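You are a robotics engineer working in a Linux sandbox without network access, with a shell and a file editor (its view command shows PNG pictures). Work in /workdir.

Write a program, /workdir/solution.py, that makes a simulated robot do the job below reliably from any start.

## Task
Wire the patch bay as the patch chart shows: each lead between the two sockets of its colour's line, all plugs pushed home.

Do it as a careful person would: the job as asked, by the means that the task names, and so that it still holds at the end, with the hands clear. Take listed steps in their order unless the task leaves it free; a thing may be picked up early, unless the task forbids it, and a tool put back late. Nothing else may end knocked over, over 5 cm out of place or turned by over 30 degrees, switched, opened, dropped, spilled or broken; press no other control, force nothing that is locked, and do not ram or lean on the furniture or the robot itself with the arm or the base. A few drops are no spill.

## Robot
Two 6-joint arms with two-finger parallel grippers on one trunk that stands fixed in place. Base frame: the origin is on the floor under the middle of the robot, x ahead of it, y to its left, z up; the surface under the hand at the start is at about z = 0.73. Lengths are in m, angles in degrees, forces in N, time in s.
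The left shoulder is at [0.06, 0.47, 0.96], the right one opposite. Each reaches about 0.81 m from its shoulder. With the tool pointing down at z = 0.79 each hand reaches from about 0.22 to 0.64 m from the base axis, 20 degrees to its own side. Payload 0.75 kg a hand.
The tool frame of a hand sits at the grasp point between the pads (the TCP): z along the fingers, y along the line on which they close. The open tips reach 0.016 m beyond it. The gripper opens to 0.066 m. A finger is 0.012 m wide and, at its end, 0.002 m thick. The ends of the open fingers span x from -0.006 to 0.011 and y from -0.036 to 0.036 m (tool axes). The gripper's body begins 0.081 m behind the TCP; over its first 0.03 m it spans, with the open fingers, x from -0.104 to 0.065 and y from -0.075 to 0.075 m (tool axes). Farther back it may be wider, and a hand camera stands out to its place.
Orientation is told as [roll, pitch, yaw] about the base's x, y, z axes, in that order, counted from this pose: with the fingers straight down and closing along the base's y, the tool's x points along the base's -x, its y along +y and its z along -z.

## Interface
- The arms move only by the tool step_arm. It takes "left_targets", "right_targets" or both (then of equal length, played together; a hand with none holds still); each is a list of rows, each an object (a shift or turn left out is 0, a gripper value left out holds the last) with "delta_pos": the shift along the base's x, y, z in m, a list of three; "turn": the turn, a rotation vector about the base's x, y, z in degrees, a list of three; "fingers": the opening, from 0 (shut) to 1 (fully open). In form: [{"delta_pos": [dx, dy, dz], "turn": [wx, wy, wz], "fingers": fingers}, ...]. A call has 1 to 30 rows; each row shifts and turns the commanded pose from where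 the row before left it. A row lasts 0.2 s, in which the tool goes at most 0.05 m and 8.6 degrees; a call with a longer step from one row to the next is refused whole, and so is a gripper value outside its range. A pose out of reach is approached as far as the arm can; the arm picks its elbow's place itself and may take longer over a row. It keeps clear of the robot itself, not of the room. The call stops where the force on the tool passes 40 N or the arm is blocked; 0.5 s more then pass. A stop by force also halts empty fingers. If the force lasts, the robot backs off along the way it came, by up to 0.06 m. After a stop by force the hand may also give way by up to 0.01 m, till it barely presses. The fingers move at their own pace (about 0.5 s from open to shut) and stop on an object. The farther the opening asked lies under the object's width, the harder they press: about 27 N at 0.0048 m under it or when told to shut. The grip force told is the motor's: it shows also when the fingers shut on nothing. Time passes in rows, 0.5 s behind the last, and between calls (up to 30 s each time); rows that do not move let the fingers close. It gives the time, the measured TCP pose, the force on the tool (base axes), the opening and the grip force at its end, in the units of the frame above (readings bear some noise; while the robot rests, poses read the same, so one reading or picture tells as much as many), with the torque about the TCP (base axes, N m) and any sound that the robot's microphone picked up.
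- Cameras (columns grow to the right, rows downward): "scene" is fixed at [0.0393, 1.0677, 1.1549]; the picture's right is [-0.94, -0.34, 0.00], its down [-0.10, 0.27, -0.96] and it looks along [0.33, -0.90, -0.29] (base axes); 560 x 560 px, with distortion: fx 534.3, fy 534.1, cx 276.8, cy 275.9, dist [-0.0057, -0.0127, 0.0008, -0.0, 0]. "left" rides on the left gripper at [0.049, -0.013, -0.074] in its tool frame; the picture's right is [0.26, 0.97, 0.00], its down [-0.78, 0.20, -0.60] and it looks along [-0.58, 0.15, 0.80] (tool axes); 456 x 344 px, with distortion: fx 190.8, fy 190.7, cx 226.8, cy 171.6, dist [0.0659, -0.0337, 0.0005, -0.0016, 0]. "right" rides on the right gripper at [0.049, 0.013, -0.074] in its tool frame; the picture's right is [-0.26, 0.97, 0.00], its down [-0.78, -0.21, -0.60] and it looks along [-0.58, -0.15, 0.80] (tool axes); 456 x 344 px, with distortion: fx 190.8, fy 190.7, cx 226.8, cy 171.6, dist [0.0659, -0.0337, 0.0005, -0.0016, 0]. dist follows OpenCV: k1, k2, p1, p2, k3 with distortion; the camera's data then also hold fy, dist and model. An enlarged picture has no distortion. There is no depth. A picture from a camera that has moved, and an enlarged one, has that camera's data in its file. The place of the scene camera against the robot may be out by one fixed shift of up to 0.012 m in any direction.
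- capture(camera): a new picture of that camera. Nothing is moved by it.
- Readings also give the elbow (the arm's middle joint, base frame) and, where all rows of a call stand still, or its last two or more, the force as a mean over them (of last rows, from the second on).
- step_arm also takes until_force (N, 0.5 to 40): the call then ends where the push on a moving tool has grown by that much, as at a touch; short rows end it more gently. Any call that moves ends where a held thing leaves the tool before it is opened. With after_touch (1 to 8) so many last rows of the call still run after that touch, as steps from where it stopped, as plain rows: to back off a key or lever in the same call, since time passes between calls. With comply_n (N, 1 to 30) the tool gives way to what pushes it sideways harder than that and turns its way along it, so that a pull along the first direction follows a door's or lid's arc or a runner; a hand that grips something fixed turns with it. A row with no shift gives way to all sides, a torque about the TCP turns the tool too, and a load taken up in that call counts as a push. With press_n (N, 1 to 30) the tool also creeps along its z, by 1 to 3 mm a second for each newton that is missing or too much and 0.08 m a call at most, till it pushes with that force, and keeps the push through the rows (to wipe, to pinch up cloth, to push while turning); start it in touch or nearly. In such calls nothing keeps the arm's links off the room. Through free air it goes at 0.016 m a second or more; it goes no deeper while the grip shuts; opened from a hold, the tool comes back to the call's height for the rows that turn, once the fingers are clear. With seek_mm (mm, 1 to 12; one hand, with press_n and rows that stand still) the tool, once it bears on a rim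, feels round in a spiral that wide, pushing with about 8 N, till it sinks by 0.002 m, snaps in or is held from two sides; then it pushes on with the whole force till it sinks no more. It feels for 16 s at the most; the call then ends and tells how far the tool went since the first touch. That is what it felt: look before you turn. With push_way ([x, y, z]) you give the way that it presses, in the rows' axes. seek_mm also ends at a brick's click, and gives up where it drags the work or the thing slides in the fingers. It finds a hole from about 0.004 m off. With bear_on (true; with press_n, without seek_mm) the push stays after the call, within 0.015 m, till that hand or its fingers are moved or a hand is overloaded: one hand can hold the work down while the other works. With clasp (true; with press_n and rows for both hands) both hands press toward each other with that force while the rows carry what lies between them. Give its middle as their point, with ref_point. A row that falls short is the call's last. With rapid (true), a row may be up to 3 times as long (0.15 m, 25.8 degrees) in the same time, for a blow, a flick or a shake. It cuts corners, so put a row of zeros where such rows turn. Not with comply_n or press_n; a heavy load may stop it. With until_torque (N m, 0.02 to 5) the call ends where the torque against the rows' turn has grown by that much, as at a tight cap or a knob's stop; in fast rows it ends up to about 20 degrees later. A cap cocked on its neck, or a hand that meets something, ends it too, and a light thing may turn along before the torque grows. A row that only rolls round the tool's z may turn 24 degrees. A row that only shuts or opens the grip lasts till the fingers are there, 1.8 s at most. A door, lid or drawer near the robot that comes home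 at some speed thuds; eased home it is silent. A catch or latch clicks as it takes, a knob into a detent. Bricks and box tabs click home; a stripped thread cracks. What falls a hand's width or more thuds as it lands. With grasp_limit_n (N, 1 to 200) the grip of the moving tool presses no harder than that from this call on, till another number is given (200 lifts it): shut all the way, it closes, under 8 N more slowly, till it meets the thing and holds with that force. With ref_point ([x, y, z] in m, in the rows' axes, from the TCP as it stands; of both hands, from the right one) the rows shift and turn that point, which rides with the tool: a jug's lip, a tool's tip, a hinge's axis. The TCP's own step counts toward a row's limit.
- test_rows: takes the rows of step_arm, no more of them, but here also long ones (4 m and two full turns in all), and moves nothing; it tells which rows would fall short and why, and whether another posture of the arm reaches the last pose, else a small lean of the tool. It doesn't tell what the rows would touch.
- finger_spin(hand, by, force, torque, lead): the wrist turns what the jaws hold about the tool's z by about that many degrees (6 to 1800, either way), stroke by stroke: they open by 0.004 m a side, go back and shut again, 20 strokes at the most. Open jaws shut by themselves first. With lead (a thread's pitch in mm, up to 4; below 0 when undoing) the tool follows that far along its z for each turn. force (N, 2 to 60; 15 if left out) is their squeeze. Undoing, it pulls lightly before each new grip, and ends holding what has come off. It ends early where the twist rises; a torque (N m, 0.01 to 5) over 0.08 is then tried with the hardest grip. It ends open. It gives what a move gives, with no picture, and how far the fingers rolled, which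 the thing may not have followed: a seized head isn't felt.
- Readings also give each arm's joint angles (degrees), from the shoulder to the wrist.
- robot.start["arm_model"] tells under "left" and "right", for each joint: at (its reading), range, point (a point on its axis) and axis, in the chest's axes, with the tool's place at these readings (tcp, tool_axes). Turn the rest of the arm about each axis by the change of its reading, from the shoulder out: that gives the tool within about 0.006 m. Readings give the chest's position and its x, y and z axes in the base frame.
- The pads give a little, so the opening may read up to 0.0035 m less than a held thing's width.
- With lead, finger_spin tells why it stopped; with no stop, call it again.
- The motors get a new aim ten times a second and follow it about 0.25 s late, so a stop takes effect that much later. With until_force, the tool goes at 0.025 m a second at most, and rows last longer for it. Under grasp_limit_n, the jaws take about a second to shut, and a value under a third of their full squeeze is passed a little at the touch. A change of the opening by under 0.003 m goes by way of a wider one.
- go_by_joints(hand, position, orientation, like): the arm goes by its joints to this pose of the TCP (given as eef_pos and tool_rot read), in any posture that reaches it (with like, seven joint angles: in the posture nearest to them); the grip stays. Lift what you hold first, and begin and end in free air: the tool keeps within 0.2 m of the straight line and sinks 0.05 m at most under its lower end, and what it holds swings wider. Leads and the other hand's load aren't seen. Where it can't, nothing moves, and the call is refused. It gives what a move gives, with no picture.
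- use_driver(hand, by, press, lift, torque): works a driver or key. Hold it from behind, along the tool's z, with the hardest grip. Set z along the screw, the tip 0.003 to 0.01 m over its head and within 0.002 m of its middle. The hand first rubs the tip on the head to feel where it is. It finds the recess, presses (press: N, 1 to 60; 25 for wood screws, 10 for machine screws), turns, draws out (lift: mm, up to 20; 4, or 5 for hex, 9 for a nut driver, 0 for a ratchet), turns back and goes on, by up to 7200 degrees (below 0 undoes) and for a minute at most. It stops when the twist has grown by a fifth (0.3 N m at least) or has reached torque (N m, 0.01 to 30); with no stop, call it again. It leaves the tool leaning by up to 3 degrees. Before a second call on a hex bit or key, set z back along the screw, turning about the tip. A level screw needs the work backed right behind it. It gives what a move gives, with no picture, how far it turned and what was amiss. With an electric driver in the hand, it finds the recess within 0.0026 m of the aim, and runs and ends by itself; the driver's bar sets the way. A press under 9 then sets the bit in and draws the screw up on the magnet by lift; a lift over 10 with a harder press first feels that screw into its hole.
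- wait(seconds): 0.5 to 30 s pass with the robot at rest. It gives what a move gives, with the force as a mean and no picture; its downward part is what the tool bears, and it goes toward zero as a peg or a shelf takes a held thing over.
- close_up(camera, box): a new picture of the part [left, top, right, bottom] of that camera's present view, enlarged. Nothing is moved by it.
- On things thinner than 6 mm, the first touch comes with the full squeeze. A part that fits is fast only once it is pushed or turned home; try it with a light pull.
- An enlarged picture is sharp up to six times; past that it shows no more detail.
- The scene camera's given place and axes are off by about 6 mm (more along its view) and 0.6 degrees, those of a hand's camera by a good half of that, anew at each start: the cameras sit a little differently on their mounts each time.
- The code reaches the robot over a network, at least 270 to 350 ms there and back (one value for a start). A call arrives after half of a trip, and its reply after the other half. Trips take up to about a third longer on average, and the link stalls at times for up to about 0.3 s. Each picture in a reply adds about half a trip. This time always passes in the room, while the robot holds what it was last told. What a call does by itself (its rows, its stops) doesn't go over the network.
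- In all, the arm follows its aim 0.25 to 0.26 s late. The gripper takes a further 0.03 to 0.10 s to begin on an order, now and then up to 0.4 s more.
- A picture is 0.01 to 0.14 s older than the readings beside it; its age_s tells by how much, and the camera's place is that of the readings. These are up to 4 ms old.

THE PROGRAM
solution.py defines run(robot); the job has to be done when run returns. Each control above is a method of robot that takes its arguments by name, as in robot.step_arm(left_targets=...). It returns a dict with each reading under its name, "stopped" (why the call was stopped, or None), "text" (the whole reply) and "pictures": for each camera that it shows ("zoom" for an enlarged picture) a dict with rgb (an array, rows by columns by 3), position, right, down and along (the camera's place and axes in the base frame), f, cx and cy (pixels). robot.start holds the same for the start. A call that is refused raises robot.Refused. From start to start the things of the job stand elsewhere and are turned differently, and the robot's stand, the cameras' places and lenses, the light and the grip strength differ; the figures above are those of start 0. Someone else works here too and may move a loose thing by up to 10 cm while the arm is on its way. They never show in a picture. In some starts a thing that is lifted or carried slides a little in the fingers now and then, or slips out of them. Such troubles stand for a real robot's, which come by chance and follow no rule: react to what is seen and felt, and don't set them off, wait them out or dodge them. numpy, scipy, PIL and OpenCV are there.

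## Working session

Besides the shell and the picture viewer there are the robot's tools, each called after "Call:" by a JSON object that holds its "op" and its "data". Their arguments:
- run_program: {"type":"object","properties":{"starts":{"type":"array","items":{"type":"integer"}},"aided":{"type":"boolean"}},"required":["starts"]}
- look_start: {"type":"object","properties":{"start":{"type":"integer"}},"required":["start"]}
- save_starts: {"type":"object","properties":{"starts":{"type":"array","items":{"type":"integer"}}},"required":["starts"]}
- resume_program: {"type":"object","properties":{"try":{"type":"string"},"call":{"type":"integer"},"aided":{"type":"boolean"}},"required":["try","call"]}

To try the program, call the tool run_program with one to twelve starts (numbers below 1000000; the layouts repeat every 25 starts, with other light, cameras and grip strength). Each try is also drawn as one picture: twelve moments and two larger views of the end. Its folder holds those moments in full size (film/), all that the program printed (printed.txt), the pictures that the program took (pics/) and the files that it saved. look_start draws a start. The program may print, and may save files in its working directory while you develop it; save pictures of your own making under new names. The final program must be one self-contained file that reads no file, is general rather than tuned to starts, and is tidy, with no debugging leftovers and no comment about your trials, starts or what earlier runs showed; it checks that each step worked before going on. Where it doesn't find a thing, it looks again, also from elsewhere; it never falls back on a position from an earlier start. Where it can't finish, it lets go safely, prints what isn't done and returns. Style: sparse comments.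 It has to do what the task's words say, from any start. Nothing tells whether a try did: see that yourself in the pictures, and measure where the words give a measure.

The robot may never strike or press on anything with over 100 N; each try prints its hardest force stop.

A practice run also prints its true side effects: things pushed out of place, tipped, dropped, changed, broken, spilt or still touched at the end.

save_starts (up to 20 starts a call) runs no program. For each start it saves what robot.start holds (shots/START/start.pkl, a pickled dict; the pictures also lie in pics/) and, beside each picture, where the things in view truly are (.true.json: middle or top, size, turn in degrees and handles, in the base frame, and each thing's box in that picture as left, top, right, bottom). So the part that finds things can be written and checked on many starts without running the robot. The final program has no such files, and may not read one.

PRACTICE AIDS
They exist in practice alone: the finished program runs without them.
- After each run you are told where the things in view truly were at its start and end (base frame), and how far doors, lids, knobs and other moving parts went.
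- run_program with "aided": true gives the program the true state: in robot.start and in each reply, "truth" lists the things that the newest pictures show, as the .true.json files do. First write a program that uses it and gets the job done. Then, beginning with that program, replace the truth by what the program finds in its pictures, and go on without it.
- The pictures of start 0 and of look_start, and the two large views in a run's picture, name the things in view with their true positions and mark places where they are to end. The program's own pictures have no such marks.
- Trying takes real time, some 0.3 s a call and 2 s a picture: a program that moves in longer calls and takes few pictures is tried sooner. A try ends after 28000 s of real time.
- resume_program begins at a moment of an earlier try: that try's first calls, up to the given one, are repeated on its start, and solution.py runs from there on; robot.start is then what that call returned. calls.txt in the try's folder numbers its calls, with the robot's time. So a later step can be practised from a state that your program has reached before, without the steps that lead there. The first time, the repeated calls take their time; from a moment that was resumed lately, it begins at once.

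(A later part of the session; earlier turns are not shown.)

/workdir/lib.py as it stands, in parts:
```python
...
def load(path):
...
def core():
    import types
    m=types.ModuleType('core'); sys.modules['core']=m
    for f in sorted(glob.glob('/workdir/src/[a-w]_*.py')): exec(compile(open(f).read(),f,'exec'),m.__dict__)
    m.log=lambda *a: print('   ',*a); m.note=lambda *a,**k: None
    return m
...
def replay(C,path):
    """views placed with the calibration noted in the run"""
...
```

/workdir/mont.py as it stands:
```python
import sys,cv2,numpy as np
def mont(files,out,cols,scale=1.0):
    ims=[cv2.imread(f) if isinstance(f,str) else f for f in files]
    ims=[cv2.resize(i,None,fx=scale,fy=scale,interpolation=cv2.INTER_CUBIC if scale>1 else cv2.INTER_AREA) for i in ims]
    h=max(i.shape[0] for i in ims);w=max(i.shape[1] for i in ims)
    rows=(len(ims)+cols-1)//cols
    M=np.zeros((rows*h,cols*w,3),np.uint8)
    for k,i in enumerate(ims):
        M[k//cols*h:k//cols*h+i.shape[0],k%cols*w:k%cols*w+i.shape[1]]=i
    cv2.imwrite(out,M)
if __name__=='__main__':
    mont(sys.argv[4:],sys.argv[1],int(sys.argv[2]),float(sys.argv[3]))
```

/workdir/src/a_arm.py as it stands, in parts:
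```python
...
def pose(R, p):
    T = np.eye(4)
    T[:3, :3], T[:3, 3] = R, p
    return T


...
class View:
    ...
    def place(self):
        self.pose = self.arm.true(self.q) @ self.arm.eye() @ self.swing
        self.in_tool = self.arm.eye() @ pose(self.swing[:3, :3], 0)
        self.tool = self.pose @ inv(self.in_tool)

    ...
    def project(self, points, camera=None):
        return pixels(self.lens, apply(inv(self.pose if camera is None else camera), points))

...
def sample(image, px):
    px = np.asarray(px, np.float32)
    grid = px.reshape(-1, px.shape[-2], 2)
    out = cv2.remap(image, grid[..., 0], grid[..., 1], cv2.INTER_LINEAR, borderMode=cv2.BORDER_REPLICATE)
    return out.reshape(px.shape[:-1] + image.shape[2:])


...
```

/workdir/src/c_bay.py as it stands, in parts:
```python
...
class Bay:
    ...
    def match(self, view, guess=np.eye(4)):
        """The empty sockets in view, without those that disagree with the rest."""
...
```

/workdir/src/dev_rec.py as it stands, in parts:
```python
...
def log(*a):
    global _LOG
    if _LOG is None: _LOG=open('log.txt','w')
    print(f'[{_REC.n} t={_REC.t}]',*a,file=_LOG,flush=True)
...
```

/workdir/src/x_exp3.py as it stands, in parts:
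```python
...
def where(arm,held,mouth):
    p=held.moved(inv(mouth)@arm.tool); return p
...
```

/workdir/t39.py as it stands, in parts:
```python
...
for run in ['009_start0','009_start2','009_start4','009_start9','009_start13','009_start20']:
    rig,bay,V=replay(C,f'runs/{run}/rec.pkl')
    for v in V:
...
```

Call:
{"op": "run_program", "data": {"starts": [0,2,4,9,13,20]}}

```text
start 0: the program ran to its end; ended at 1239 s after 753 calls; force stops 0; side effects: none; picture: runs/011_start0/film.png
truly, at the start (base frame, m): red patch lead middle [0.402, 0.295, 0.74]; red patch plug middle [0.413, 0.196, 0.737], turned 175.0 degrees; red patch plug middle [0.37, 0.2, 0.737], turned 175.0 degrees; yellow patch lead middle [0.259, -0.247, 0.733]; yellow patch plug middle [0.233, -0.149, 0.737], turned 2.0 degrees; yellow patch plug middle [0.277, -0.148, 0.737], turned 2.0 degrees; green patch lead middle [0.422, 0.383, 0.733]; green patch plug middle [0.466, 0.293, 0.737], turned -166.0 degrees; green patch plug middle [0.424, 0.282, 0.737], turned -166.0 degrees; blue patch lead middle [0.347, -0.229, 0.733]; blue patch plug middle [0.343, -0.128, 0.737], turned -10.0 degrees; blue patch plug middle [0.386, -0.135, 0.737], turned -10.0 degrees; orange patch lead middle [0.318, 0.306, 0.733]; orange patch plug middle [0.314, 0.205, 0.737], turned 165.0 degrees; orange patch plug middle [0.272, 0.216, 0.737], turned 165.0 degrees; white patch lead middle [0.392, 0.105, 0.733]
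truly, at the end (base frame, m): red patch lead middle [0.307, 0.091, 0.763]; red patch plug middle [0.45, 0.114, 0.766], turned -90.0 degrees; red patch plug middle [0.174, 0.126, 0.718], turned -108.0 degrees; yellow patch lead middle [0.382, 0.125, 0.783]; yellow patch plug middle [0.449, 0.147, 0.806], turned -90.0 degrees; yellow patch plug middle [0.45, 0.18, 0.766], turned -89.0 degrees; green patch lead middle [0.421, 0.085, 0.793]; green patch plug middle [0.45, 0.048, 0.766], turned -90.0 degrees; green patch plug middle [0.449, 0.114, 0.806], turned -90.0 degrees; blue patch lead middle [0.361, 0.112, 0.776]; blue patch plug middle [0.45, 0.081, 0.806], turned 90.0 degrees; blue patch plug middle [0.45, 0.147, 0.766], turned 91.0 degrees; orange patch lead middle [0.367, -0.063, 0.744]; orange patch plug middle [0.45, -0.051, 0.766], turned -90.0 degrees; orange patch plug middle [0.434, 0.014, 0.737], turned -32.0 degrees; white patch lead middle [0.359, 0.055, 0.777]
home 11

start 2: the program ran to its end; ended at 1580 s after 942 calls; force stops 0; side effects: none; picture: runs/011_start2/film.png
truly, at the start (base frame, m): red patch lead middle [0.402, 0.135, 0.733]; red patch plug middle [0.435, 0.039, 0.737], turned -174.0 degrees; red patch plug middle [0.391, 0.034, 0.737], turned -174.0 degrees; yellow patch lead middle [0.305, -0.378, 0.733]; yellow patch plug middle [0.288, -0.278, 0.737], turned -3.0 degrees; yellow patch plug middle [0.332, -0.281, 0.737], turned -3.0 degrees; green patch lead middle [0.498, 0.228, 0.733]; green patch plug middle [0.509, 0.127, 0.737], turned 174.0 degrees; green patch plug middle [0.465, 0.132, 0.737], turned 174.0 degrees; blue patch lead middle [0.468, -0.301, 0.733]; blue patch plug middle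 [0.407, -0.22, 0.737], turned 24.0 degrees; blue patch plug middle [0.447, -0.202, 0.737], turned 24.0 degrees; orange patch lead middle [0.277, 0.196, 0.733]; orange patch plug middle [0.336, 0.114, 0.737], turned -157.0 degrees; orange patch plug middle [0.295, 0.097, 0.737], turned -157.0 degrees; white patch lead middle [0.325, 0.05, 0.733]
truly, at the end (base frame, m): red patch lead middle [0.418, 0.001, 0.768]; red patch plug middle [0.491, -0.042, 0.766], turned -89.0 degrees; red patch plug middle [0.49, 0.024, 0.806], turned -90.0 degrees; yellow patch lead middle [0.394, 0.01, 0.752]; yellow patch plug middle [0.47, -0.021, 0.737], turned -132.0 degrees; yellow patch plug middle [0.49, 0.024, 0.766], turned -89.0 degrees; green patch lead middle [0.398, -0.127, 0.765]; green patch plug middle [0.463, -0.096, 0.819], turned -97.0 degrees; green patch plug middle [0.492, -0.108, 0.766], turned -89.0 degrees; blue patch lead middle [0.388, -0.019, 0.749]; blue patch plug middle [0.398, -0.114, 0.737], turned 177.0 degrees; blue patch plug middle [0.491, -0.009, 0.766], turned -89.0 degrees; orange patch lead middle [0.423, -0.133, 0.773]; orange patch plug middle [0.492, -0.108, 0.806], turned -89.0 degrees; orange patch plug middle [0.494, -0.207, 0.766], turned -90.0 degrees; white patch lead middle [0.331, -0.091, 0.745]
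home 10

start 4: the program ran to its end; ended at 1314 s after 819 calls; force stops 2, the hardest at 40 N; side effects: none; picture: runs/011_start4/film.png
truly, at the start (base frame, m): red patch lead middle [0.387, 0.393, 0.733]; red patch plug middle [0.438, 0.305, 0.737], turned -163.0 degrees; red patch plug middle [0.396, 0.292, 0.737], turned -163.0 degrees; yellow patch lead middle [0.306, -0.303, 0.733]; yellow patch plug middle [0.299, -0.202, 0.737], turned -9.0 degrees; yellow patch plug middle [0.343, -0.208, 0.737], turned -9.0 degrees; green patch lead middle [0.501, 0.377, 0.733]; green patch plug middle [0.522, 0.278, 0.737], turned 180.0 degrees; green patch plug middle [0.479, 0.278, 0.737], turned -180.0 degrees; blue patch lead middle [0.403, -0.229, 0.733]; blue patch plug middle [0.39, -0.129, 0.737], turned -5.0 degrees; blue patch plug middle [0.433, -0.132, 0.737], turned -5.0 degrees; orange patch lead middle [0.293, 0.373, 0.733]; orange patch plug middle [0.346, 0.287, 0.737], turned -161.0 degrees; orange patch plug middle [0.304, 0.272, 0.737], turned -161.0 degrees; white patch lead middle [0.363, 0.227, 0.733]
truly, at the end (base frame, m): red patch lead middle [0.454, 0.098, 0.798]; red patch plug middle [0.492, 0.179, 0.806], turned -91.0 degrees; red patch plug middle [0.49, 0.113, 0.766], turned -91.0 degrees; yellow patch lead middle [0.427, 0.129, 0.796]; yellow patch plug middle [0.491, 0.146, 0.806], turned -92.0 degrees; yellow patch plug middle [0.493, 0.179, 0.766], turned -92.0 degrees; green patch lead middle [0.446, 0.061, 0.799]; green patch plug middle [0.49, 0.113, 0.806], turned -91.0 degrees; green patch plug middle [0.488, 0.047, 0.766], turned -92.0 degrees; blue patch lead middle [0.455, 0.08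, 0.783]; blue patch plug middle [0.491, 0.146, 0.766], turned -91.0 degrees; blue patch plug middle [0.489, 0.08, 0.806], turned 84.0 degrees; orange patch lead middle [0.384, 0.003, 0.769]; orange patch plug middle [0.473, 0.048, 0.805], turned -92.0 degrees; orange patch plug middle [0.484, -0.052, 0.766], turned -92.0 degrees; white patch lead middle [0.402, 0.039, 0.778]
home 13

start 9: the program ran to its end; ended at 1603 s after 953 calls; force stops 0; side effects: none; picture: runs/011_start9/film.png
truly, at the start (base frame, m): red patch lead middle [0.41, 0.264, 0.733]; red patch plug middle [0.436, 0.166, 0.737], turned -178.0 degrees; red patch plug middle [0.392, 0.165, 0.737], turned -178.0 degrees; yellow patch lead middle [0.311, -0.323, 0.733]; yellow patch plug middle [0.287, -0.225, 0.737], turned 1.0 degrees; yellow patch plug middle [0.331, -0.224, 0.737], turned 1.0 degrees; green patch lead middle [0.501, 0.283, 0.733]; green patch plug middle [0.516, 0.183, 0.737], turned 176.0 degrees; green patch plug middle [0.472, 0.186, 0.737], turned 176.0 degrees; blue patch lead middle [0.395, -0.323, 0.733]; blue patch plug middle [0.364, -0.227, 0.737], turned 5.0 degrees; blue patch plug middle [0.408, -0.223, 0.737], turned 5.0 degrees; orange patch lead middle [0.281, 0.247, 0.733]; orange patch plug middle [0.336, 0.163, 0.737], turned -159.0 degrees; orange patch plug middle [0.295, 0.147, 0.737], turned -159.0 degrees; white patch lead middle [0.365, -0.002, 0.733]
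truly, at the end (base frame, m): red patch lead middle [0.392, 0.057, 0.774]; red patch plug middle [0.488, 0.081, 0.806], turned -96.0 degrees; red patch plug middle [0.49, 0.015, 0.766], turned -96.0 degrees; yellow patch lead middle [0.422, 0.079, 0.783]; yellow patch plug middle [0.491, 0.047, 0.806], turned -96.0 degrees; yellow patch plug middle [0.497, 0.08, 0.766], turned -96.0 degrees; green patch lead middle [0.401, -0.001, 0.774]; green patch plug middle [0.49, 0.014, 0.806], turned 85.0 degrees; green patch plug middle [0.483, -0.051, 0.766], turned 83.0 degrees; blue patch lead middle [0.33, 0.036, 0.746]; blue patch plug middle [0.214, 0.038, 0.651], turned 48.0 degrees; blue patch plug middle [0.493, 0.047, 0.766], turned -96.0 degrees; orange patch lead middle [0.391, -0.092, 0.771]; orange patch plug middle [0.472, -0.149, 0.766], turned -97.0 degrees; orange patch plug middle [0.483, -0.051, 0.806], turned -96.0 degrees; white patch lead middle [0.369, -0.036, 0.758]
home 12

start 13: the program ran to its end; ended at 2036 s after 1220 calls; force stops 2, the hardest at 40 N; side effects: none; picture: runs/011_start13/film.png
truly, at the start (base frame, m): red patch lead middle [0.416, 0.243, 0.733]; red patch plug middle [0.445, 0.146, 0.737], turned -176.0 degrees; red patch plug middle [0.402, 0.143, 0.737], turned -176.0 degrees; yellow patch lead middle [0.3, -0.33, 0.733]; yellow patch plug middle [0.288, -0.23, 0.737], turned -6.0 degrees; yellow patch plug middle [0.331, -0.234, 0.737], turned -6.0 degrees; green patch lead middle [0.489, 0.353, 0.733]; green patch plug middle [0.521, 0.258, 0.737], turned -174.0 degrees; green patch plug middle [0.477, 0.253, 0.737], turned -174.0 degrees; blue patch lead middle [0.448, -0.281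, 0.733]; blue patch plug middle [0.389, -0.199, 0.737], turned 23.0 degrees; blue patch plug middle [0.429, -0.181, 0.737], turned 23.0 degrees; orange patch lead middle [0.404, 0.365, 0.733]; orange patch plug middle [0.413, 0.264, 0.737], turned 172.0 degrees; orange patch plug middle [0.371, 0.27, 0.737], turned 173.0 degrees; white patch lead middle [0.378, 0.106, 0.733]
truly, at the end (base frame, m): red patch lead middle [0.386, 0.074, 0.781]; red patch plug middle [0.48, 0.122, 0.806], turned -87.0 degrees; red patch plug middle [0.483, 0.056, 0.766], turned -88.0 degrees; yellow patch lead middle [0.412, 0.059, 0.783]; yellow patch plug middle [0.48, 0.122, 0.766], turned -88.0 degrees; yellow patch plug middle [0.481, 0.089, 0.806], turned 89.0 degrees; green patch lead middle [0.359, -0.008, 0.747]; green patch plug middle [0.485, -0.01, 0.766], turned -88.0 degrees; green patch plug middle [0.283, -0.111, 0.737], turned 153.0 degrees; blue patch lead middle [0.395, 0.048, 0.782]; blue patch plug middle [0.482, 0.089, 0.766], turned -88.0 degrees; blue patch plug middle [0.484, 0.023, 0.806], turned -88.0 degrees; orange patch lead middle [0.343, -0.06, 0.763]; orange patch plug middle [0.224, -0.137, 0.704], turned -147.0 degrees; orange patch plug middle [0.485, -0.01, 0.806], turned -88.0 degrees; white patch lead middle [0.401, -0.016, 0.788]
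home 12

start 20: the program ran to its end; ended at 1152 s after 676 calls; force stops 0; side effects: none; picture: runs/011_start20/film.png
truly, at the start (base frame, m): red patch lead middle [0.452, 0.362, 0.737]; red patch plug middle [0.454, 0.265, 0.738], turned 8.0 degrees; red patch plug middle [0.385, 0.299, 0.737], turned -53.0 degrees; yellow patch lead middle [0.331, -0.328, 0.733]; yellow patch plug middle [0.314, -0.227, 0.737], turned -1.0 degrees; yellow patch plug middle [0.356, -0.231, 0.737], turned -2.0 degrees; green patch lead middle [0.42, 0.219, 0.733]; green patch plug middle [0.412, 0.155, 0.737], turned -163.0 degrees; green patch plug middle [0.37, 0.142, 0.737], turned -163.0 degrees; blue patch lead middle [0.434, -0.309, 0.737]; blue patch plug middle [0.421, -0.213, 0.737], turned -166.0 degrees; blue patch plug middle [0.463, -0.22, 0.739], turned 155.0 degrees; orange patch lead middle [0.341, 0.341, 0.733]; orange patch plug middle [0.34, 0.239, 0.737], turned 168.0 degrees; orange patch plug middle [0.297, 0.25, 0.737], turned 166.0 degrees; white patch lead middle [0.353, 0.001, 0.733]
truly, at the end (base frame, m): red patch lead middle [0.395, 0.096, 0.772]; red patch plug middle [0.485, 0.13, 0.806], turned -96.0 degrees; red patch plug middle [0.481, 0.064, 0.766], turned 87.0 degrees; yellow patch lead middle [0.399, 0.104, 0.767]; yellow patch plug middle [0.482, 0.097, 0.806], turned -94.0 degrees; yellow patch plug middle [0.485, 0.13, 0.766], turned -94.0 degrees; green patch lead middle [0.437, 0.076, 0.778]; green patch plug middle [0.478, -0.002, 0.766], turned -94.0 degrees; green patch plug middle [0.481, 0.064, 0.806], turned -93.0 degrees; blue patch lead middle [0.395, 0.075, 0.778]; blue patch plug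 middle [0.483, 0.097, 0.766], turned 87.0 degrees; blue patch plug middle [0.48, 0.031, 0.806], turned 86.0 degrees; orange patch lead middle [0.394, -0.037, 0.776]; orange patch plug middle [0.472, -0.101, 0.766], turned -93.0 degrees; orange patch plug middle [0.477, -0.002, 0.806], turned -94.0 degrees; white patch lead middle [0.39, 0.0, 0.769]
home 14
```

```bash
cd /workdir; cat > sumlog.py <<'EOF'
import sys,re,glob
for d in sorted(glob.glob(f'runs/{sys.argv[1]}_start*')):
    if len(sys.argv)>2 and d.split('start')[1] not in sys.argv[2:]: continue
    print('##',d); line=''
    for l in open(d+'/log.txt'):
        m=re.match(r'\[(\d+) t=([\d.]+)\] (.*)',l)
        if not m: continue
        n,t,x=m.groups()
        if x.startswith('====='):
            if line: print(line)
            line=f'{n:>4} {float(t):5.0f} '+x[6:].replace('left','L').replace('right','R')+' :'
        elif x.startswith('set down'): line+=' RELAY'
        elif x.startswith('poke'): line+=' p'
        elif x.startswith('confirm'): line+='c'
        elif 'snap' in x: line+=' snap'
        elif 'pop' in x: line+=' POP'
        elif x.startswith('seated'): line+=' seat'+re.sub(r'\s+',' ',x[x.index('['):])
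        elif x.startswith('TROUBLE'): line+=' !'+x[8:].replace('the ','')
        elif x.startswith('  ') and 'step_arm' in x and 'None' not in x[:20]: line+=' STOP('+x[11:45].strip()+')'
        elif x.startswith('HOME'): line+='\n'+x
    print(line)
EOF
python3 sumlog.py 011 0 2 4
```

```text
## runs/011_start0
  47    64 purple 5 R -56 30 0 : RELAY STOP(stopped in row 22 (right hand): t) RELAY STOP(stopped in row 5 (right hand): th) !right hand was stopped on its way
  65    95 orange 7 L -51 22 0 : p pc snap seat[-14. 0.] 0.95 0.86
 107   165 blue 1 R -15 22 0 : RELAY
 126   197 blue 1 L -74 22 0 : pc snap seat[-15. 0.5] 0.96 0.87
 158   250 white 3 L -43 22 10 : pc snap seat[-14. 0.] 0.92 0.57
 194   311 green 4 L -72 22 0 : pc pc snap seat[-14.5 0.5] 0.96 0.86
 236   382 red 2 L -69 22 0 : pc snap seat[-15.5 0. ] 0.93 0.83
 267   432 yellow 0 R -17 22 0 : RELAY
 286   464 yellow 0 L -70 22 0 : pc snap seat[-15.5 0. ] 0.94 0.77
 319   518 purple 5 R -62 22 0 : pc snap seat[-14.5 0. ] 0.95 0.85
 351   575 purple 15 R -56 22 0 : STOP(stopped in row 2 (right hand): th) !purple plug is not in fingers
 368   600 yellow 9 L -68 22 0 : pc snap seat[-15.5 0.5] 0.96 0.84 !red plug is out of reach
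 438   710 purple 15 L -40 30 0 : RELAY
 458   747 purple 15 L -30 30 0 : !purple plug is not where it was
 466   757 purple 15 L -11 22 0 : !purple plug is not where it was
 474   770 green 10 L -53 22 -20 : pc snap seat[-17. 0.] 0.98 0.77
 510   838 white 13 L -71 22 0 : pc snap seat[-14.5 0.5] 0.89 0.39
 544   890 blue 11 L -60 22 -10 : pc pc snap seat[-14. 0.] 0.96 0.8 !orange plug is out of reach
 598   977 red 8 L 73 22 30 : !red plug is not where it was
 610   998 purple 15 R 2 22 20 : !purple plug is not where it was !orange plug is out of reach
 633  1040 red 8 L 85 15 30 : !red plug is not where it was
 645  1061 purple 15 R 15 15 20 : !purple plug is not where it was !orange plug is out of reach
 668  1104 red 8 L 102 30 30 : !red plug is not where it was
 680  1125 purple 15 L 27 30 10 : !purple plug is not where it was !orange plug is out of reach
 700  1154 red 8 L 126 22 30 : !red plug is not where it was !orange plug is out of reach
 722  1189 red 8 L 39 30 10 : !red plug is not where it was !orange plug is out of reach
HOME [0, 1, 2, 3, 4, 5, 7, 9, 10, 11, 13] setbacks {'purple': 6.25, 'orange': 6, 'blue': 0, 'white': 0, 'green': 0, 'red': 6, 'yellow': 0}
## runs/011_start2
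  43    60 yellow 0 R -48 30 0 : p pc snap seat[-13. 1.] 0.94 0.79
  81   128 red 2 L -41 30 0 : p p pc snap seat[-14.5 0. ] 0.95 0.82
 127   208 green 4 L 6 22 0 : RELAY
 146   241 green 4 R -75 22 0 : pc snap seat[-14.5 0. ] 0.97 0.81
 179   299 blue 1 R -53 22 -20 : RELAY !plug has slid in fingers
 204   351 blue 1 R -64 30 0 : pc snap seat[-14. 0.5] 0.97 0.77
 235   406 orange 7 L -7 15 0 : RELAY
 254   437 orange 7 R -67 22 0 : pc snap seat[-15. 0.] 0.97 0.81
 287   496 white 3 R -67 22 0 : pc snap seat[-13.5 0.5] 0.9 0.61
 322   557 purple 5 R -64 22 -10 : p pc snap seat[-14.5 0.5] 0.96 0.87
 364   629 purple 15 R -78 22 0 : pc snap seat[-14. -0.5] 0.97 0.86 !white plug is out of reach
 406   693 orange 12 R -51 22 10 : pc snap seat[-13.5 0. ] 0.98 0.78
 470   803 blue 11 R 27 -15 0 : !blue plug is not where it was !white plug is out of reach
 488   833 green 10 R -49 22 10 : !green plug is not where it was
 525   897 blue 11 R 45 -15 10 : !blue plug is not where it was !white plug is out of reach
 546   935 red 8 R -49 30 0 : !fingers did not close well on red plug
 561   958 green 10 R -9 15 10 : !green plug is not where it was
 598  1022 blue 11 R -12 22 0 : !blue plug is not where it was
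 616  1050 white 13 R -13 15 0 : !white plug is not where it was
 629  1075 yellow 9 L -25 22 0 : !yellow plug is not where it was
 637  1083 red 8 R -47 30 0 : RELAY
 657  1116 red 8 L -71 22 0 : pc snap seat[-15. 0.5] 0.99 0.78 !yellow plug is out of reach
 694  1167 green 10 R -17 30 10 : !green plug is not where it was
 707  1194 blue 11 R -6 30 0 : !blue plug is not where it was
 725  1222 white 13 R -1 22 0 : !white plug is not where it was !yellow plug is out of reach
 738  1241 green 10 R 22 22 20 : RELAY STOP(stopped in row 3 (right hand): th) !socket was not seen
 762  1280 green 10 R -30 15 0 : !green plug is not where it was !no loose green plug was found !yellow plug is out of reach
 845  1416 blue 11 R -32 22 0 : !blue plug is not where it was
 861  1446 white 13 R 12 22 -10 : !white plug is not where it was
 870  1464 yellow 9 L -32 30 0 : !fingers did not close well on yellow plug
 914  1538 blue 11 R -28 22 10 : !blue plug is not where it was !yellow plug is out of reach
HOME [0, 1, 2, 3, 4, 5, 7, 8, 12, 15] setbacks {'yellow': 6, 'red': 0, 'green': 6, 'blue': 6, 'orange': 0, 'white': 6, 'purple': 0}
## runs/011_start4
  45    62 orange 7 L -43 30 -10 : pc snap seat[-13. 0.5] 0.98 0.76
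  78   118 white 3 L -76 22 0 : pc snap seat[-13.5 0.5] 0.95 0.57
 111   174 green 4 L -77 22 0 : pc snap seat[-14. 0.] 0.96 0.87
 144   230 blue 1 R -14 22 0 : RELAY
 163   265 blue 1 L -62 22 0 : pc snap seat[-14.5 0. ] 0.98 0.83
 196   319 purple 5 R -32 15 -20 : p pc pc snap seat[-13.5 0. ] 0.98 0.86
 243   404 red 2 L -78 22 0 : pc snap seat[-15. 0.] 0.94 0.85
 277   459 yellow 0 R -8 22 0 : RELAY
 296   494 yellow 0 L -65 22 0 : pc snap seat[-16. 0.] 0.95 0.75
 330   554 yellow 9 L -70 22 0 : pc snap seat[-15. 0.5] 0.96 0.85
 362   605 red 8 L -61 22 0 : !fingers did not close well on red plug
 377   631 purple 15 R -78 22 0 : pc snap seat[-14. 0.] 0.97 0.85
 408   680 blue 11 L -77 22 0 : pc snap seat[-14.5 0.5] 0.98 0.8
 438   726 green 10 L -52 22 0 : !fingers did not close well on green plug
 453   747 red 8 L -58 15 -10 : pc snap seat[-15.5 0.5] 0.99 0.78
 487   799 white 13 L -66 30 0 : STOP(stopped in row 2 (left hand): the) !white plug is not in fingers
 504   822 green 10 L -53 22 0 : !green plug is not in fingers
 521   845 orange 12 L -59 22 0 : !orange plug is not where it was
 531   858 white 13 L -41 30 -10 : RELAY
 550   888 white 13 L -71 22 0 : pc snap seat[-15.5 0. ] 0.92 0.38
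 582   939 orange 12 L -51 22 10 : !fingers did not close well on orange plug
 598   962 green 10 L -45 22 -10 : RELAY
 617   992 green 10 L -74 22 0 : pc snap seat[-14. 0.5] 0.97 0.83
 649  1043 orange 12 L -32 30 0 : !orange plug cannot be gripped that way
 659  1056 orange 12 L -20 22 -10 : p pc pc STOP(stopped in row 4 (left hand): the) STOP(stopped in row 4 (left hand): the) STOP(stopped in row 4 (left hand): the) seat[-31. 1.5] 0.94 0.79 STOP(stopped in row 4 (left hand): the) STOP(stopped in row 4 (left hand): the) STOP(stopped in row 4 (left hand): the) seat[-30. 1.5] 0.97 0.77 STOP(stopped in row 4 (left hand): the) STOP(stopped in row 4 (left hand): the) STOP(stopped in row 4 (left hand): the) seat[-30. 1.5] 0.97 0.74 STOP(stopped in row 4 (left hand): the) STOP(stopped in row 4 (left hand): the) !plug has slid in fingers
HOME [0, 1, 2, 3, 4, 5, 7, 8, 9, 10, 11, 13, 15] setbacks {'orange': 4, 'white': 0, 'green': 0, 'blue': 0, 'purple': 0, 'red': 0, 'yellow': 0}
```

```bash
cd /workdir && python3 sumlog.py 011 9 13 20 | cut -c1-200 | sed 's/STOP(stopped in row/STOP(/g' | grep -v "^ *[0-9]* *1[2-9][0-9][0-9] " ; cat > top.py <<'EOF'
from lib import *
from mont import mont
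import sys
C=core(); C.log=lambda *a:None
def top(views,place,cell=0.0012):
    """rectified top view from four overview tiles"""
    x=place[0]+np.arange(0.13,-0.29,-cell); y=np.arange(0.5,-0.5,-cell)
    G=np.dstack(np.broadcast_arrays(x[:,None],y[None,:],0.735))
    out=np.zeros(G.shape,np.uint8); best=np.full(G.shape[:2],-1e9)
    for v in views:
        px=v.project(G); im=C.sample(v.rgb,px); h,w=v.rgb.shape[:2]
        q=np.minimum(np.minimum(px[...,0],w-px[...,0]),np.minimum(px[...,1],h-px[...,1])*3)
        q=np.where(q<0,-1e8,np.minimum(q,60)-100*np.abs(G[...,1]-v.pose[1,3])-200*(cv2.blur(im.max(2),(15,15))<45))
        m=(q>best)&(q>-1e7); out[m]=im[m]; best[m]=q[m]
    return (255*(out[:,:,::-1]/255.)**0.75).astype('u1').copy()
def overs(path):
    rig,bay,V=replay(C,path); O=[v for v in V if v.tag=='over']
    return [O[i:i+4] for i in range(0,len(O)-3,4)]
if __name__=='__main__':
    ims=[]
    for spec in sys.argv[3:]:
        run,ns=spec.split(':'); O=overs(f'runs/{run}/rec.pkl')
        for n in ns.split(','):
            if n=='L': o=next(o for o in O if len(o[0].kw['filled'])>=7)
            elif n=='E': o=O[-1]
            else: o=min(O,key=lambda o:abs(o[-1].n-int(n)))
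            im=top(o,o[0].kw['place']); cv2.putText(im,f'{run} {o[-1].n}',(5,20),0,0.7,(0,255,255),2); ims.append(im)
    mont(ims,sys.argv[1],int(sys.argv[2]),1.0)
EOF
python3 top.py v/a.png 2 011_start0:L 011_start2:L 011_start4:L 011_start9:L 011_start13:L 011_start20:L
```

```text
## runs/011_start13
  51    70 red 2 L -63 22 0 : pc snap seat[-14. 0.] 0.94 0.88
  82   121 blue 1 R -19 22 0 : RELAY
 101   156 blue 1 L -66 15 0 : pc snap seat[-14.5 0. ] 0.97 0.88
 132   209 orange 7 L -3 22 10 : RELAY
 152   246 orange 7 R -51 15 0 : RELAY
 170   276 orange 7 R -55 15 0 : RELAY
 188   304 orange 7 R -51 22 0 : !orange plug is not where it was
 196   317 purple 5 R -62 22 -10 : pc snap seat[-15. 0.] 0.96 0.86
 230   374 white 3 L -55 22 0 : !white plug is not where it was
 238   386 green 4 L -64 30 0 : RELAY !plug has slid in fingers
 262   437 green 4 L -59 30 0 : pc snap seat[-14. 0.] 0.97 0.81
 294   496 yellow 0 R -9 22 0 : RELAY
 313   531 yellow 0 L -57 22 0 : pc snap seat[-15.5 -0.5] 0.96 0.73
 344   584 white 3 L -36 30 0 : !fingers did not close well on white plug
 359   607 orange 7 L 7 22 0 : RELAY
 378   641 orange 7 R -72 22 0 : pc snap seat[-14. 0.] 0.95 0.82
 410   698 white 3 L -32 15 0 : RELAY STOP( 4 (left hand): the)
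 429   731 white 3 L -74 22 0 : p pc snap seat[-16. 0.] 0.95 0.52
 467   798 white 13 L -51 30 0 : STOP( 7 (left hand): the) RELAY !left hand was stopped on its way
 486   828 orange 12 R -65 22 0 : pc snap seat[-14.5 -0.5] 0.98 0.71
 520   882 yellow 9 L -72 22 0 : pc snap seat[-15.5 0.5] 1.0 0.77
 554   937 green 10 L -45 30 10 : STOP( 8 (left hand): the) RELAY POP STOP( 2 (left hand): the) !left hand was stopped on its way !no loose green plug was found !no loose g
HOME [0, 1, 2, 3, 4, 5, 7, 8, 9, 11, 12, 13] setbacks {'red': 0, 'blue': 0, 'orange': 0, 'purple': 6, 'white': 0, 'green': 6, 'yellow': 0}
## runs/011_start20
  49    71 yellow 0 R -10 22 0 : RELAY
  68   111 yellow 0 L -63 22 0 : pc snap seat[-14.5 0.5] 0.95 0.77
 101   169 orange 7 L -7 22 0 : !orange plug is not in fingers
 118   199 white 3 L -69 22 0 : pc snap seat[-14.5 0. ] 0.94 0.64
 150   256 green 4 L -67 22 0 : pc snap seat[-14.5 0. ] 0.95 0.84
 182   311 purple 5 R -57 22 -10 : pc snap seat[-14.5 0.5] 0.96 0.83
 215   370 red 2 L -79 22 0 : pc snap seat[-15.5 0. ] 0.96 0.82
 248   428 blue 1 R -16 22 0 : RELAY
 267   465 blue 1 L -56 22 0 : pc snap seat[-15. 0.] 0.98 0.81
 299   521 orange 7 L 13 15 0 : !fingers did not close well on orange plug
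 314   543 orange 7 L 26 30 0 : RELAY
 333   578 orange 7 R -75 22 0 : RELAY
 351   606 orange 7 R -64 22 0 : pc snap seat[-14.5 0. ] 0.95 0.8
 382   663 orange 12 R -57 22 0 : !fingers did not close well on orange plug
 397   689 blue 11 L -78 22 0 : pc snap seat[-14. 0.5] 0.96 0.86
 429   740 red 8 L -65 22 0 : pc snap seat[-16. 0.] 0.99 0.76
 462   794 purple 15 R -64 22 0 : RELAY
 480   823 purple 15 R -70 22 0 : pc snap seat[-14. 0.5] 0.95 0.87
 513   876 green 10 L 9 -15 0 : RELAY
 532   914 green 10 L -75 15 0 : pc snap seat[-15. 0.] 0.96 0.83
 564   966 white 13 L -57 30 0 : pc snap seat[-15. 1.] 0.88 0.4
 596  1019 yellow 9 L -68 22 0 : pc snap seat[-15. 0.5] 0.99 0.78
 629  1074 orange 12 R -47 30 0 : pc snap seat[-14. 0.] 0.98 0.68
HOME [0, 1, 2, 3, 4, 5, 7, 8, 9, 10, 11, 12, 13, 15] setbacks {'yellow': 0, 'orange': 0, 'white': 0, 'green': 0, 'purple': 0, 'red': 0, 'blue': 0}
## runs/011_start9
  47    65 red 2 L -61 22 0 : pc snap seat[-14.5 0. ] 0.95 0.87
  78   117 yellow 0 R -29 22 0 : p p pc snap seat[-15. 0.] 0.96 0.75
 125   199 blue 1 R -58 22 0 : pc snap seat[-13.5 0. ] 0.98 0.82
 157   254 green 4 L -45 22 0 : RELAY
 176   289 green 4 L -49 22 0 : pc snap seat[-15. -0.5] 0.96 0.82
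 207   343 purple 5 R -64 22 0 : pc snap seat[-14.5 0. ] 0.98 0.85
 241   400 orange 7 L -5 22 -10 : RELAY
 261   434 orange 7 R -51 22 0 : RELAY STOP( 5 (right hand): th) !right hand was stopped on its way
 278   459 orange 7 R -41 30 10 : RELAY
 298   497 orange 7 R -58 22 0 : pc snap seat[-15. 0.] 0.96 0.78
 332   558 white 3 R -48 22 0 : !fingers did not close well on white plug
 348   592 white 3 R -29 15 0 : pc snap seat[-14.5 0. ] 0.9 0.63
 381   656 white 13 R -61 22 0 : !white plug is not in fingers
 398   690 orange 12 R -58 22 0 : pc snap seat[-15.5 -0.5] 0.99 0.71
 429   739 purple 15 R -56 22 0 : pc snap seat[-15. 0.] 0.93 0.89
 460   796 green 10 R -28 30 0 : p pc snap seat[-16. 0.] 0.97 0.78 !no loose blue plug was found
 545   934 white 13 R -23 22 20 : !white plug is not where it was
 553   946 yellow 9 L -46 22 0 : RELAY !plug has slid in fingers
 575   986 yellow 9 L -39 22 -10 : !yellow plug is not in fingers
 593  1014 yellow 9 L -31 22 0 : pc seat[-16. 1.5] 0.99 0.74
 630  1074 red 8 L -65 22 0 : pc pc seat[-16. 3.] 0.89 0.73 !no loose blue plug was found
HOME [0, 1, 2, 3, 4, 5, 7, 8, 9, 10, 12, 15] setbacks {'red': 0, 'yellow': 0, 'blue': 6, 'green': 0, 'purple': 0, 'orange': 0, 'white': 6}
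```

View /workdir/v/a.png

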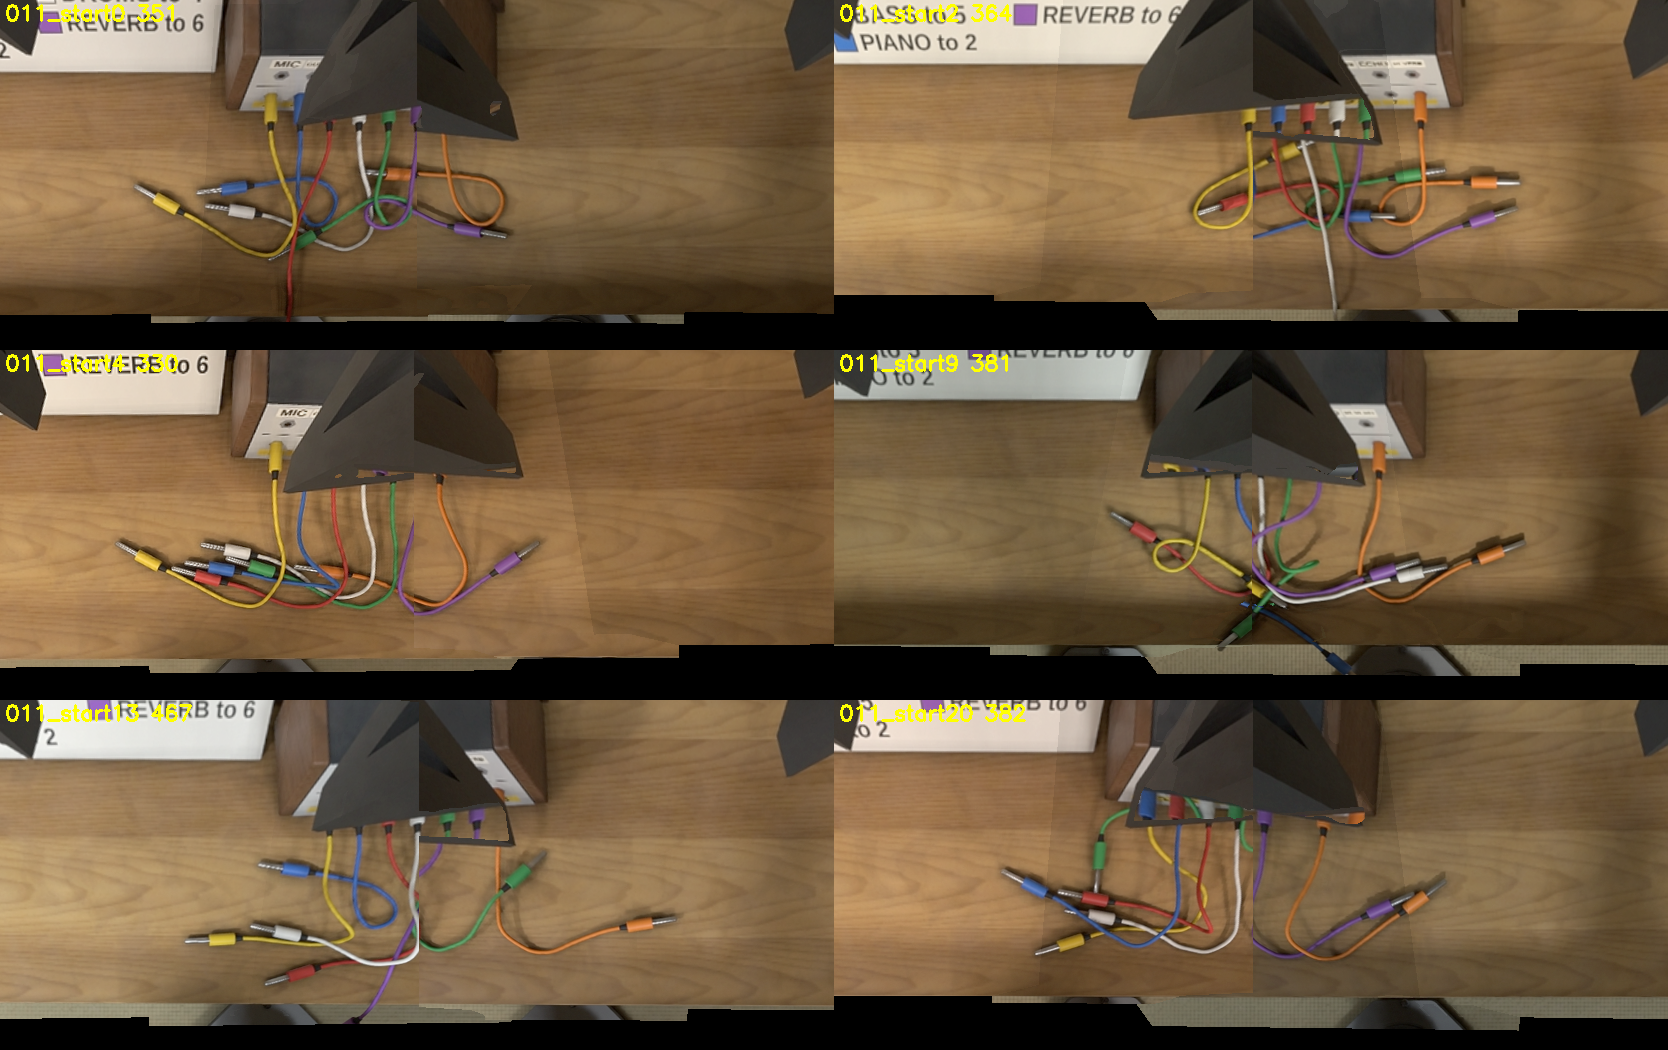

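```bash
cd /workdir && cat > t42.py <<'EOF'
from top import *
def steps(run,nmax,cell=0.0016):
    path=f'runs/{run}/rec.pkl'; O=overs(path); n=0; marks=[]
    for e in load(path)[1:]:
        if e[0]!='note': n+=1
        elif e[1]=='landing': marks.append((n,e[2]['mate']))
    ims=[]; last=0
    for o in O[:nmax]:
        place=o[0].kw['place']; im=top(o,place,cell)
        P=lambda p:(int((0.5-p[1])/cell),int((place[0]+0.13-p[0])/cell))
        for k,m in marks:
            if last<k<o[0].n:
                cv2.arrowedLine(im,P(m['centre']-0.02*m['axis']),P(m['centre']+0.045*m['axis']),(255,255,0),1,cv2.LINE_AA); cv2.putText(im,m['colour'],(100,50),0,0.6,(255,255,0),1)
        last=o[0].n; im=im[30:,40:-40].copy(); cv2.putText(im,f'{run[4:]} {o[-1].n}',(200,15),0,0.5,(0,255,255),1); ims.append(im)
    return ims
if __name__=='__main__':
    mont(sum([steps(r,int(sys.argv[1])) for r in sys.argv[2:]],[]),'v/a.png',3,1.0)
EOF
python3 t42.py 12 011_start0
```

```text
(no output)
```

View /workdir/v/a.png

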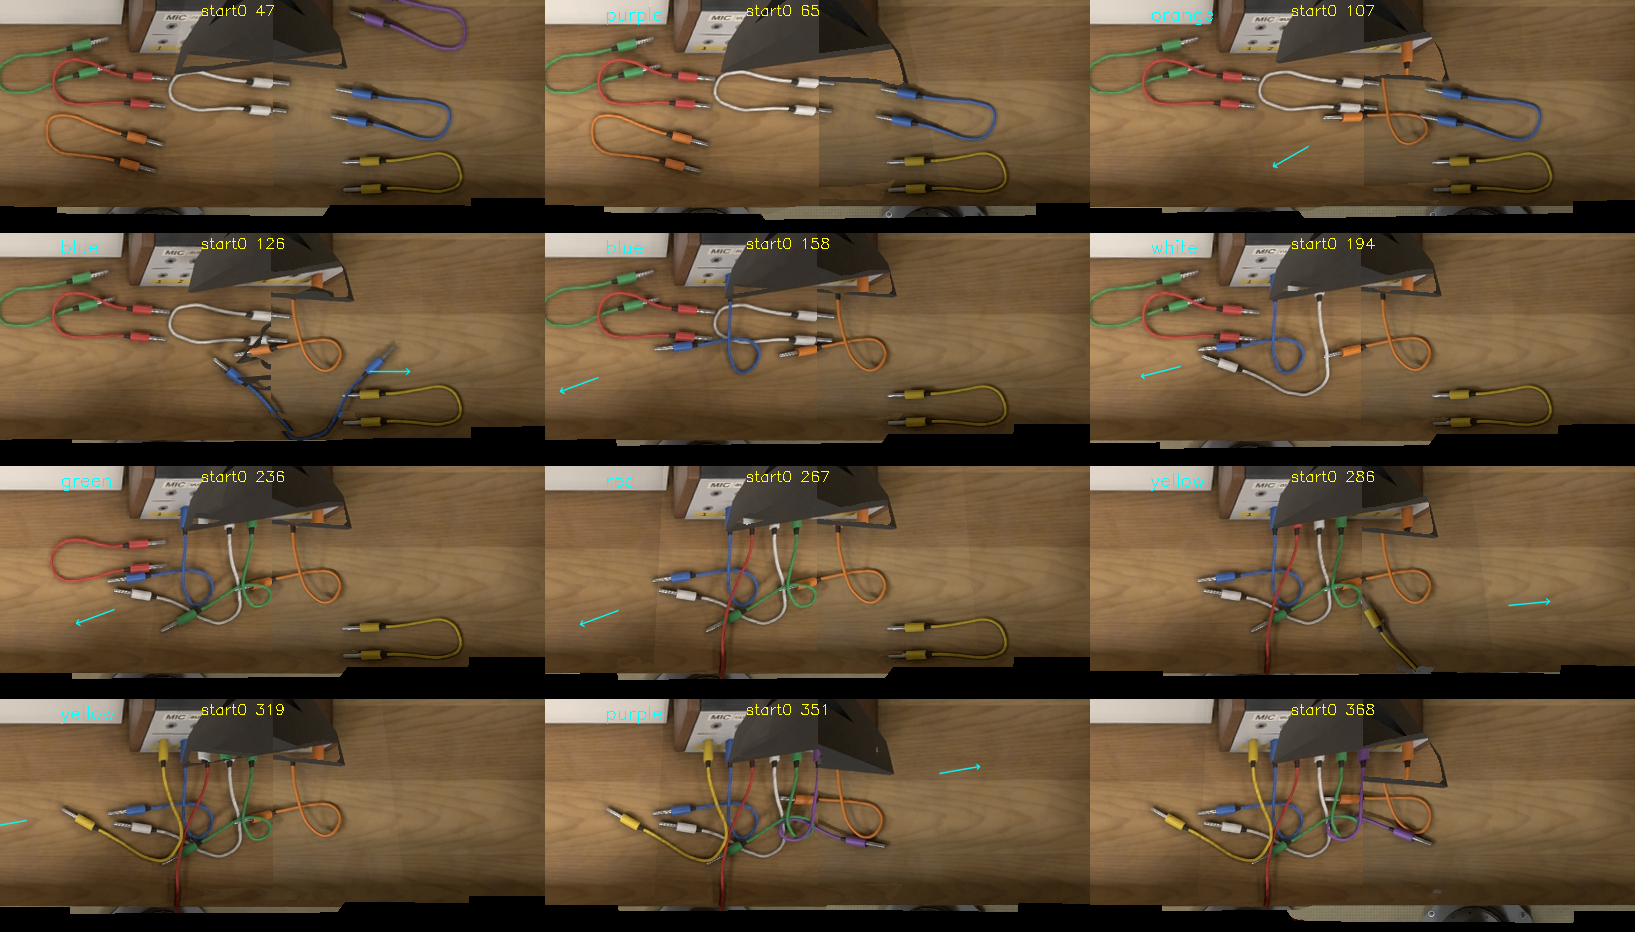

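```bash
cd /workdir && python3 t42.py 9 011_start4 011_start9
```

```text
(no output)
```

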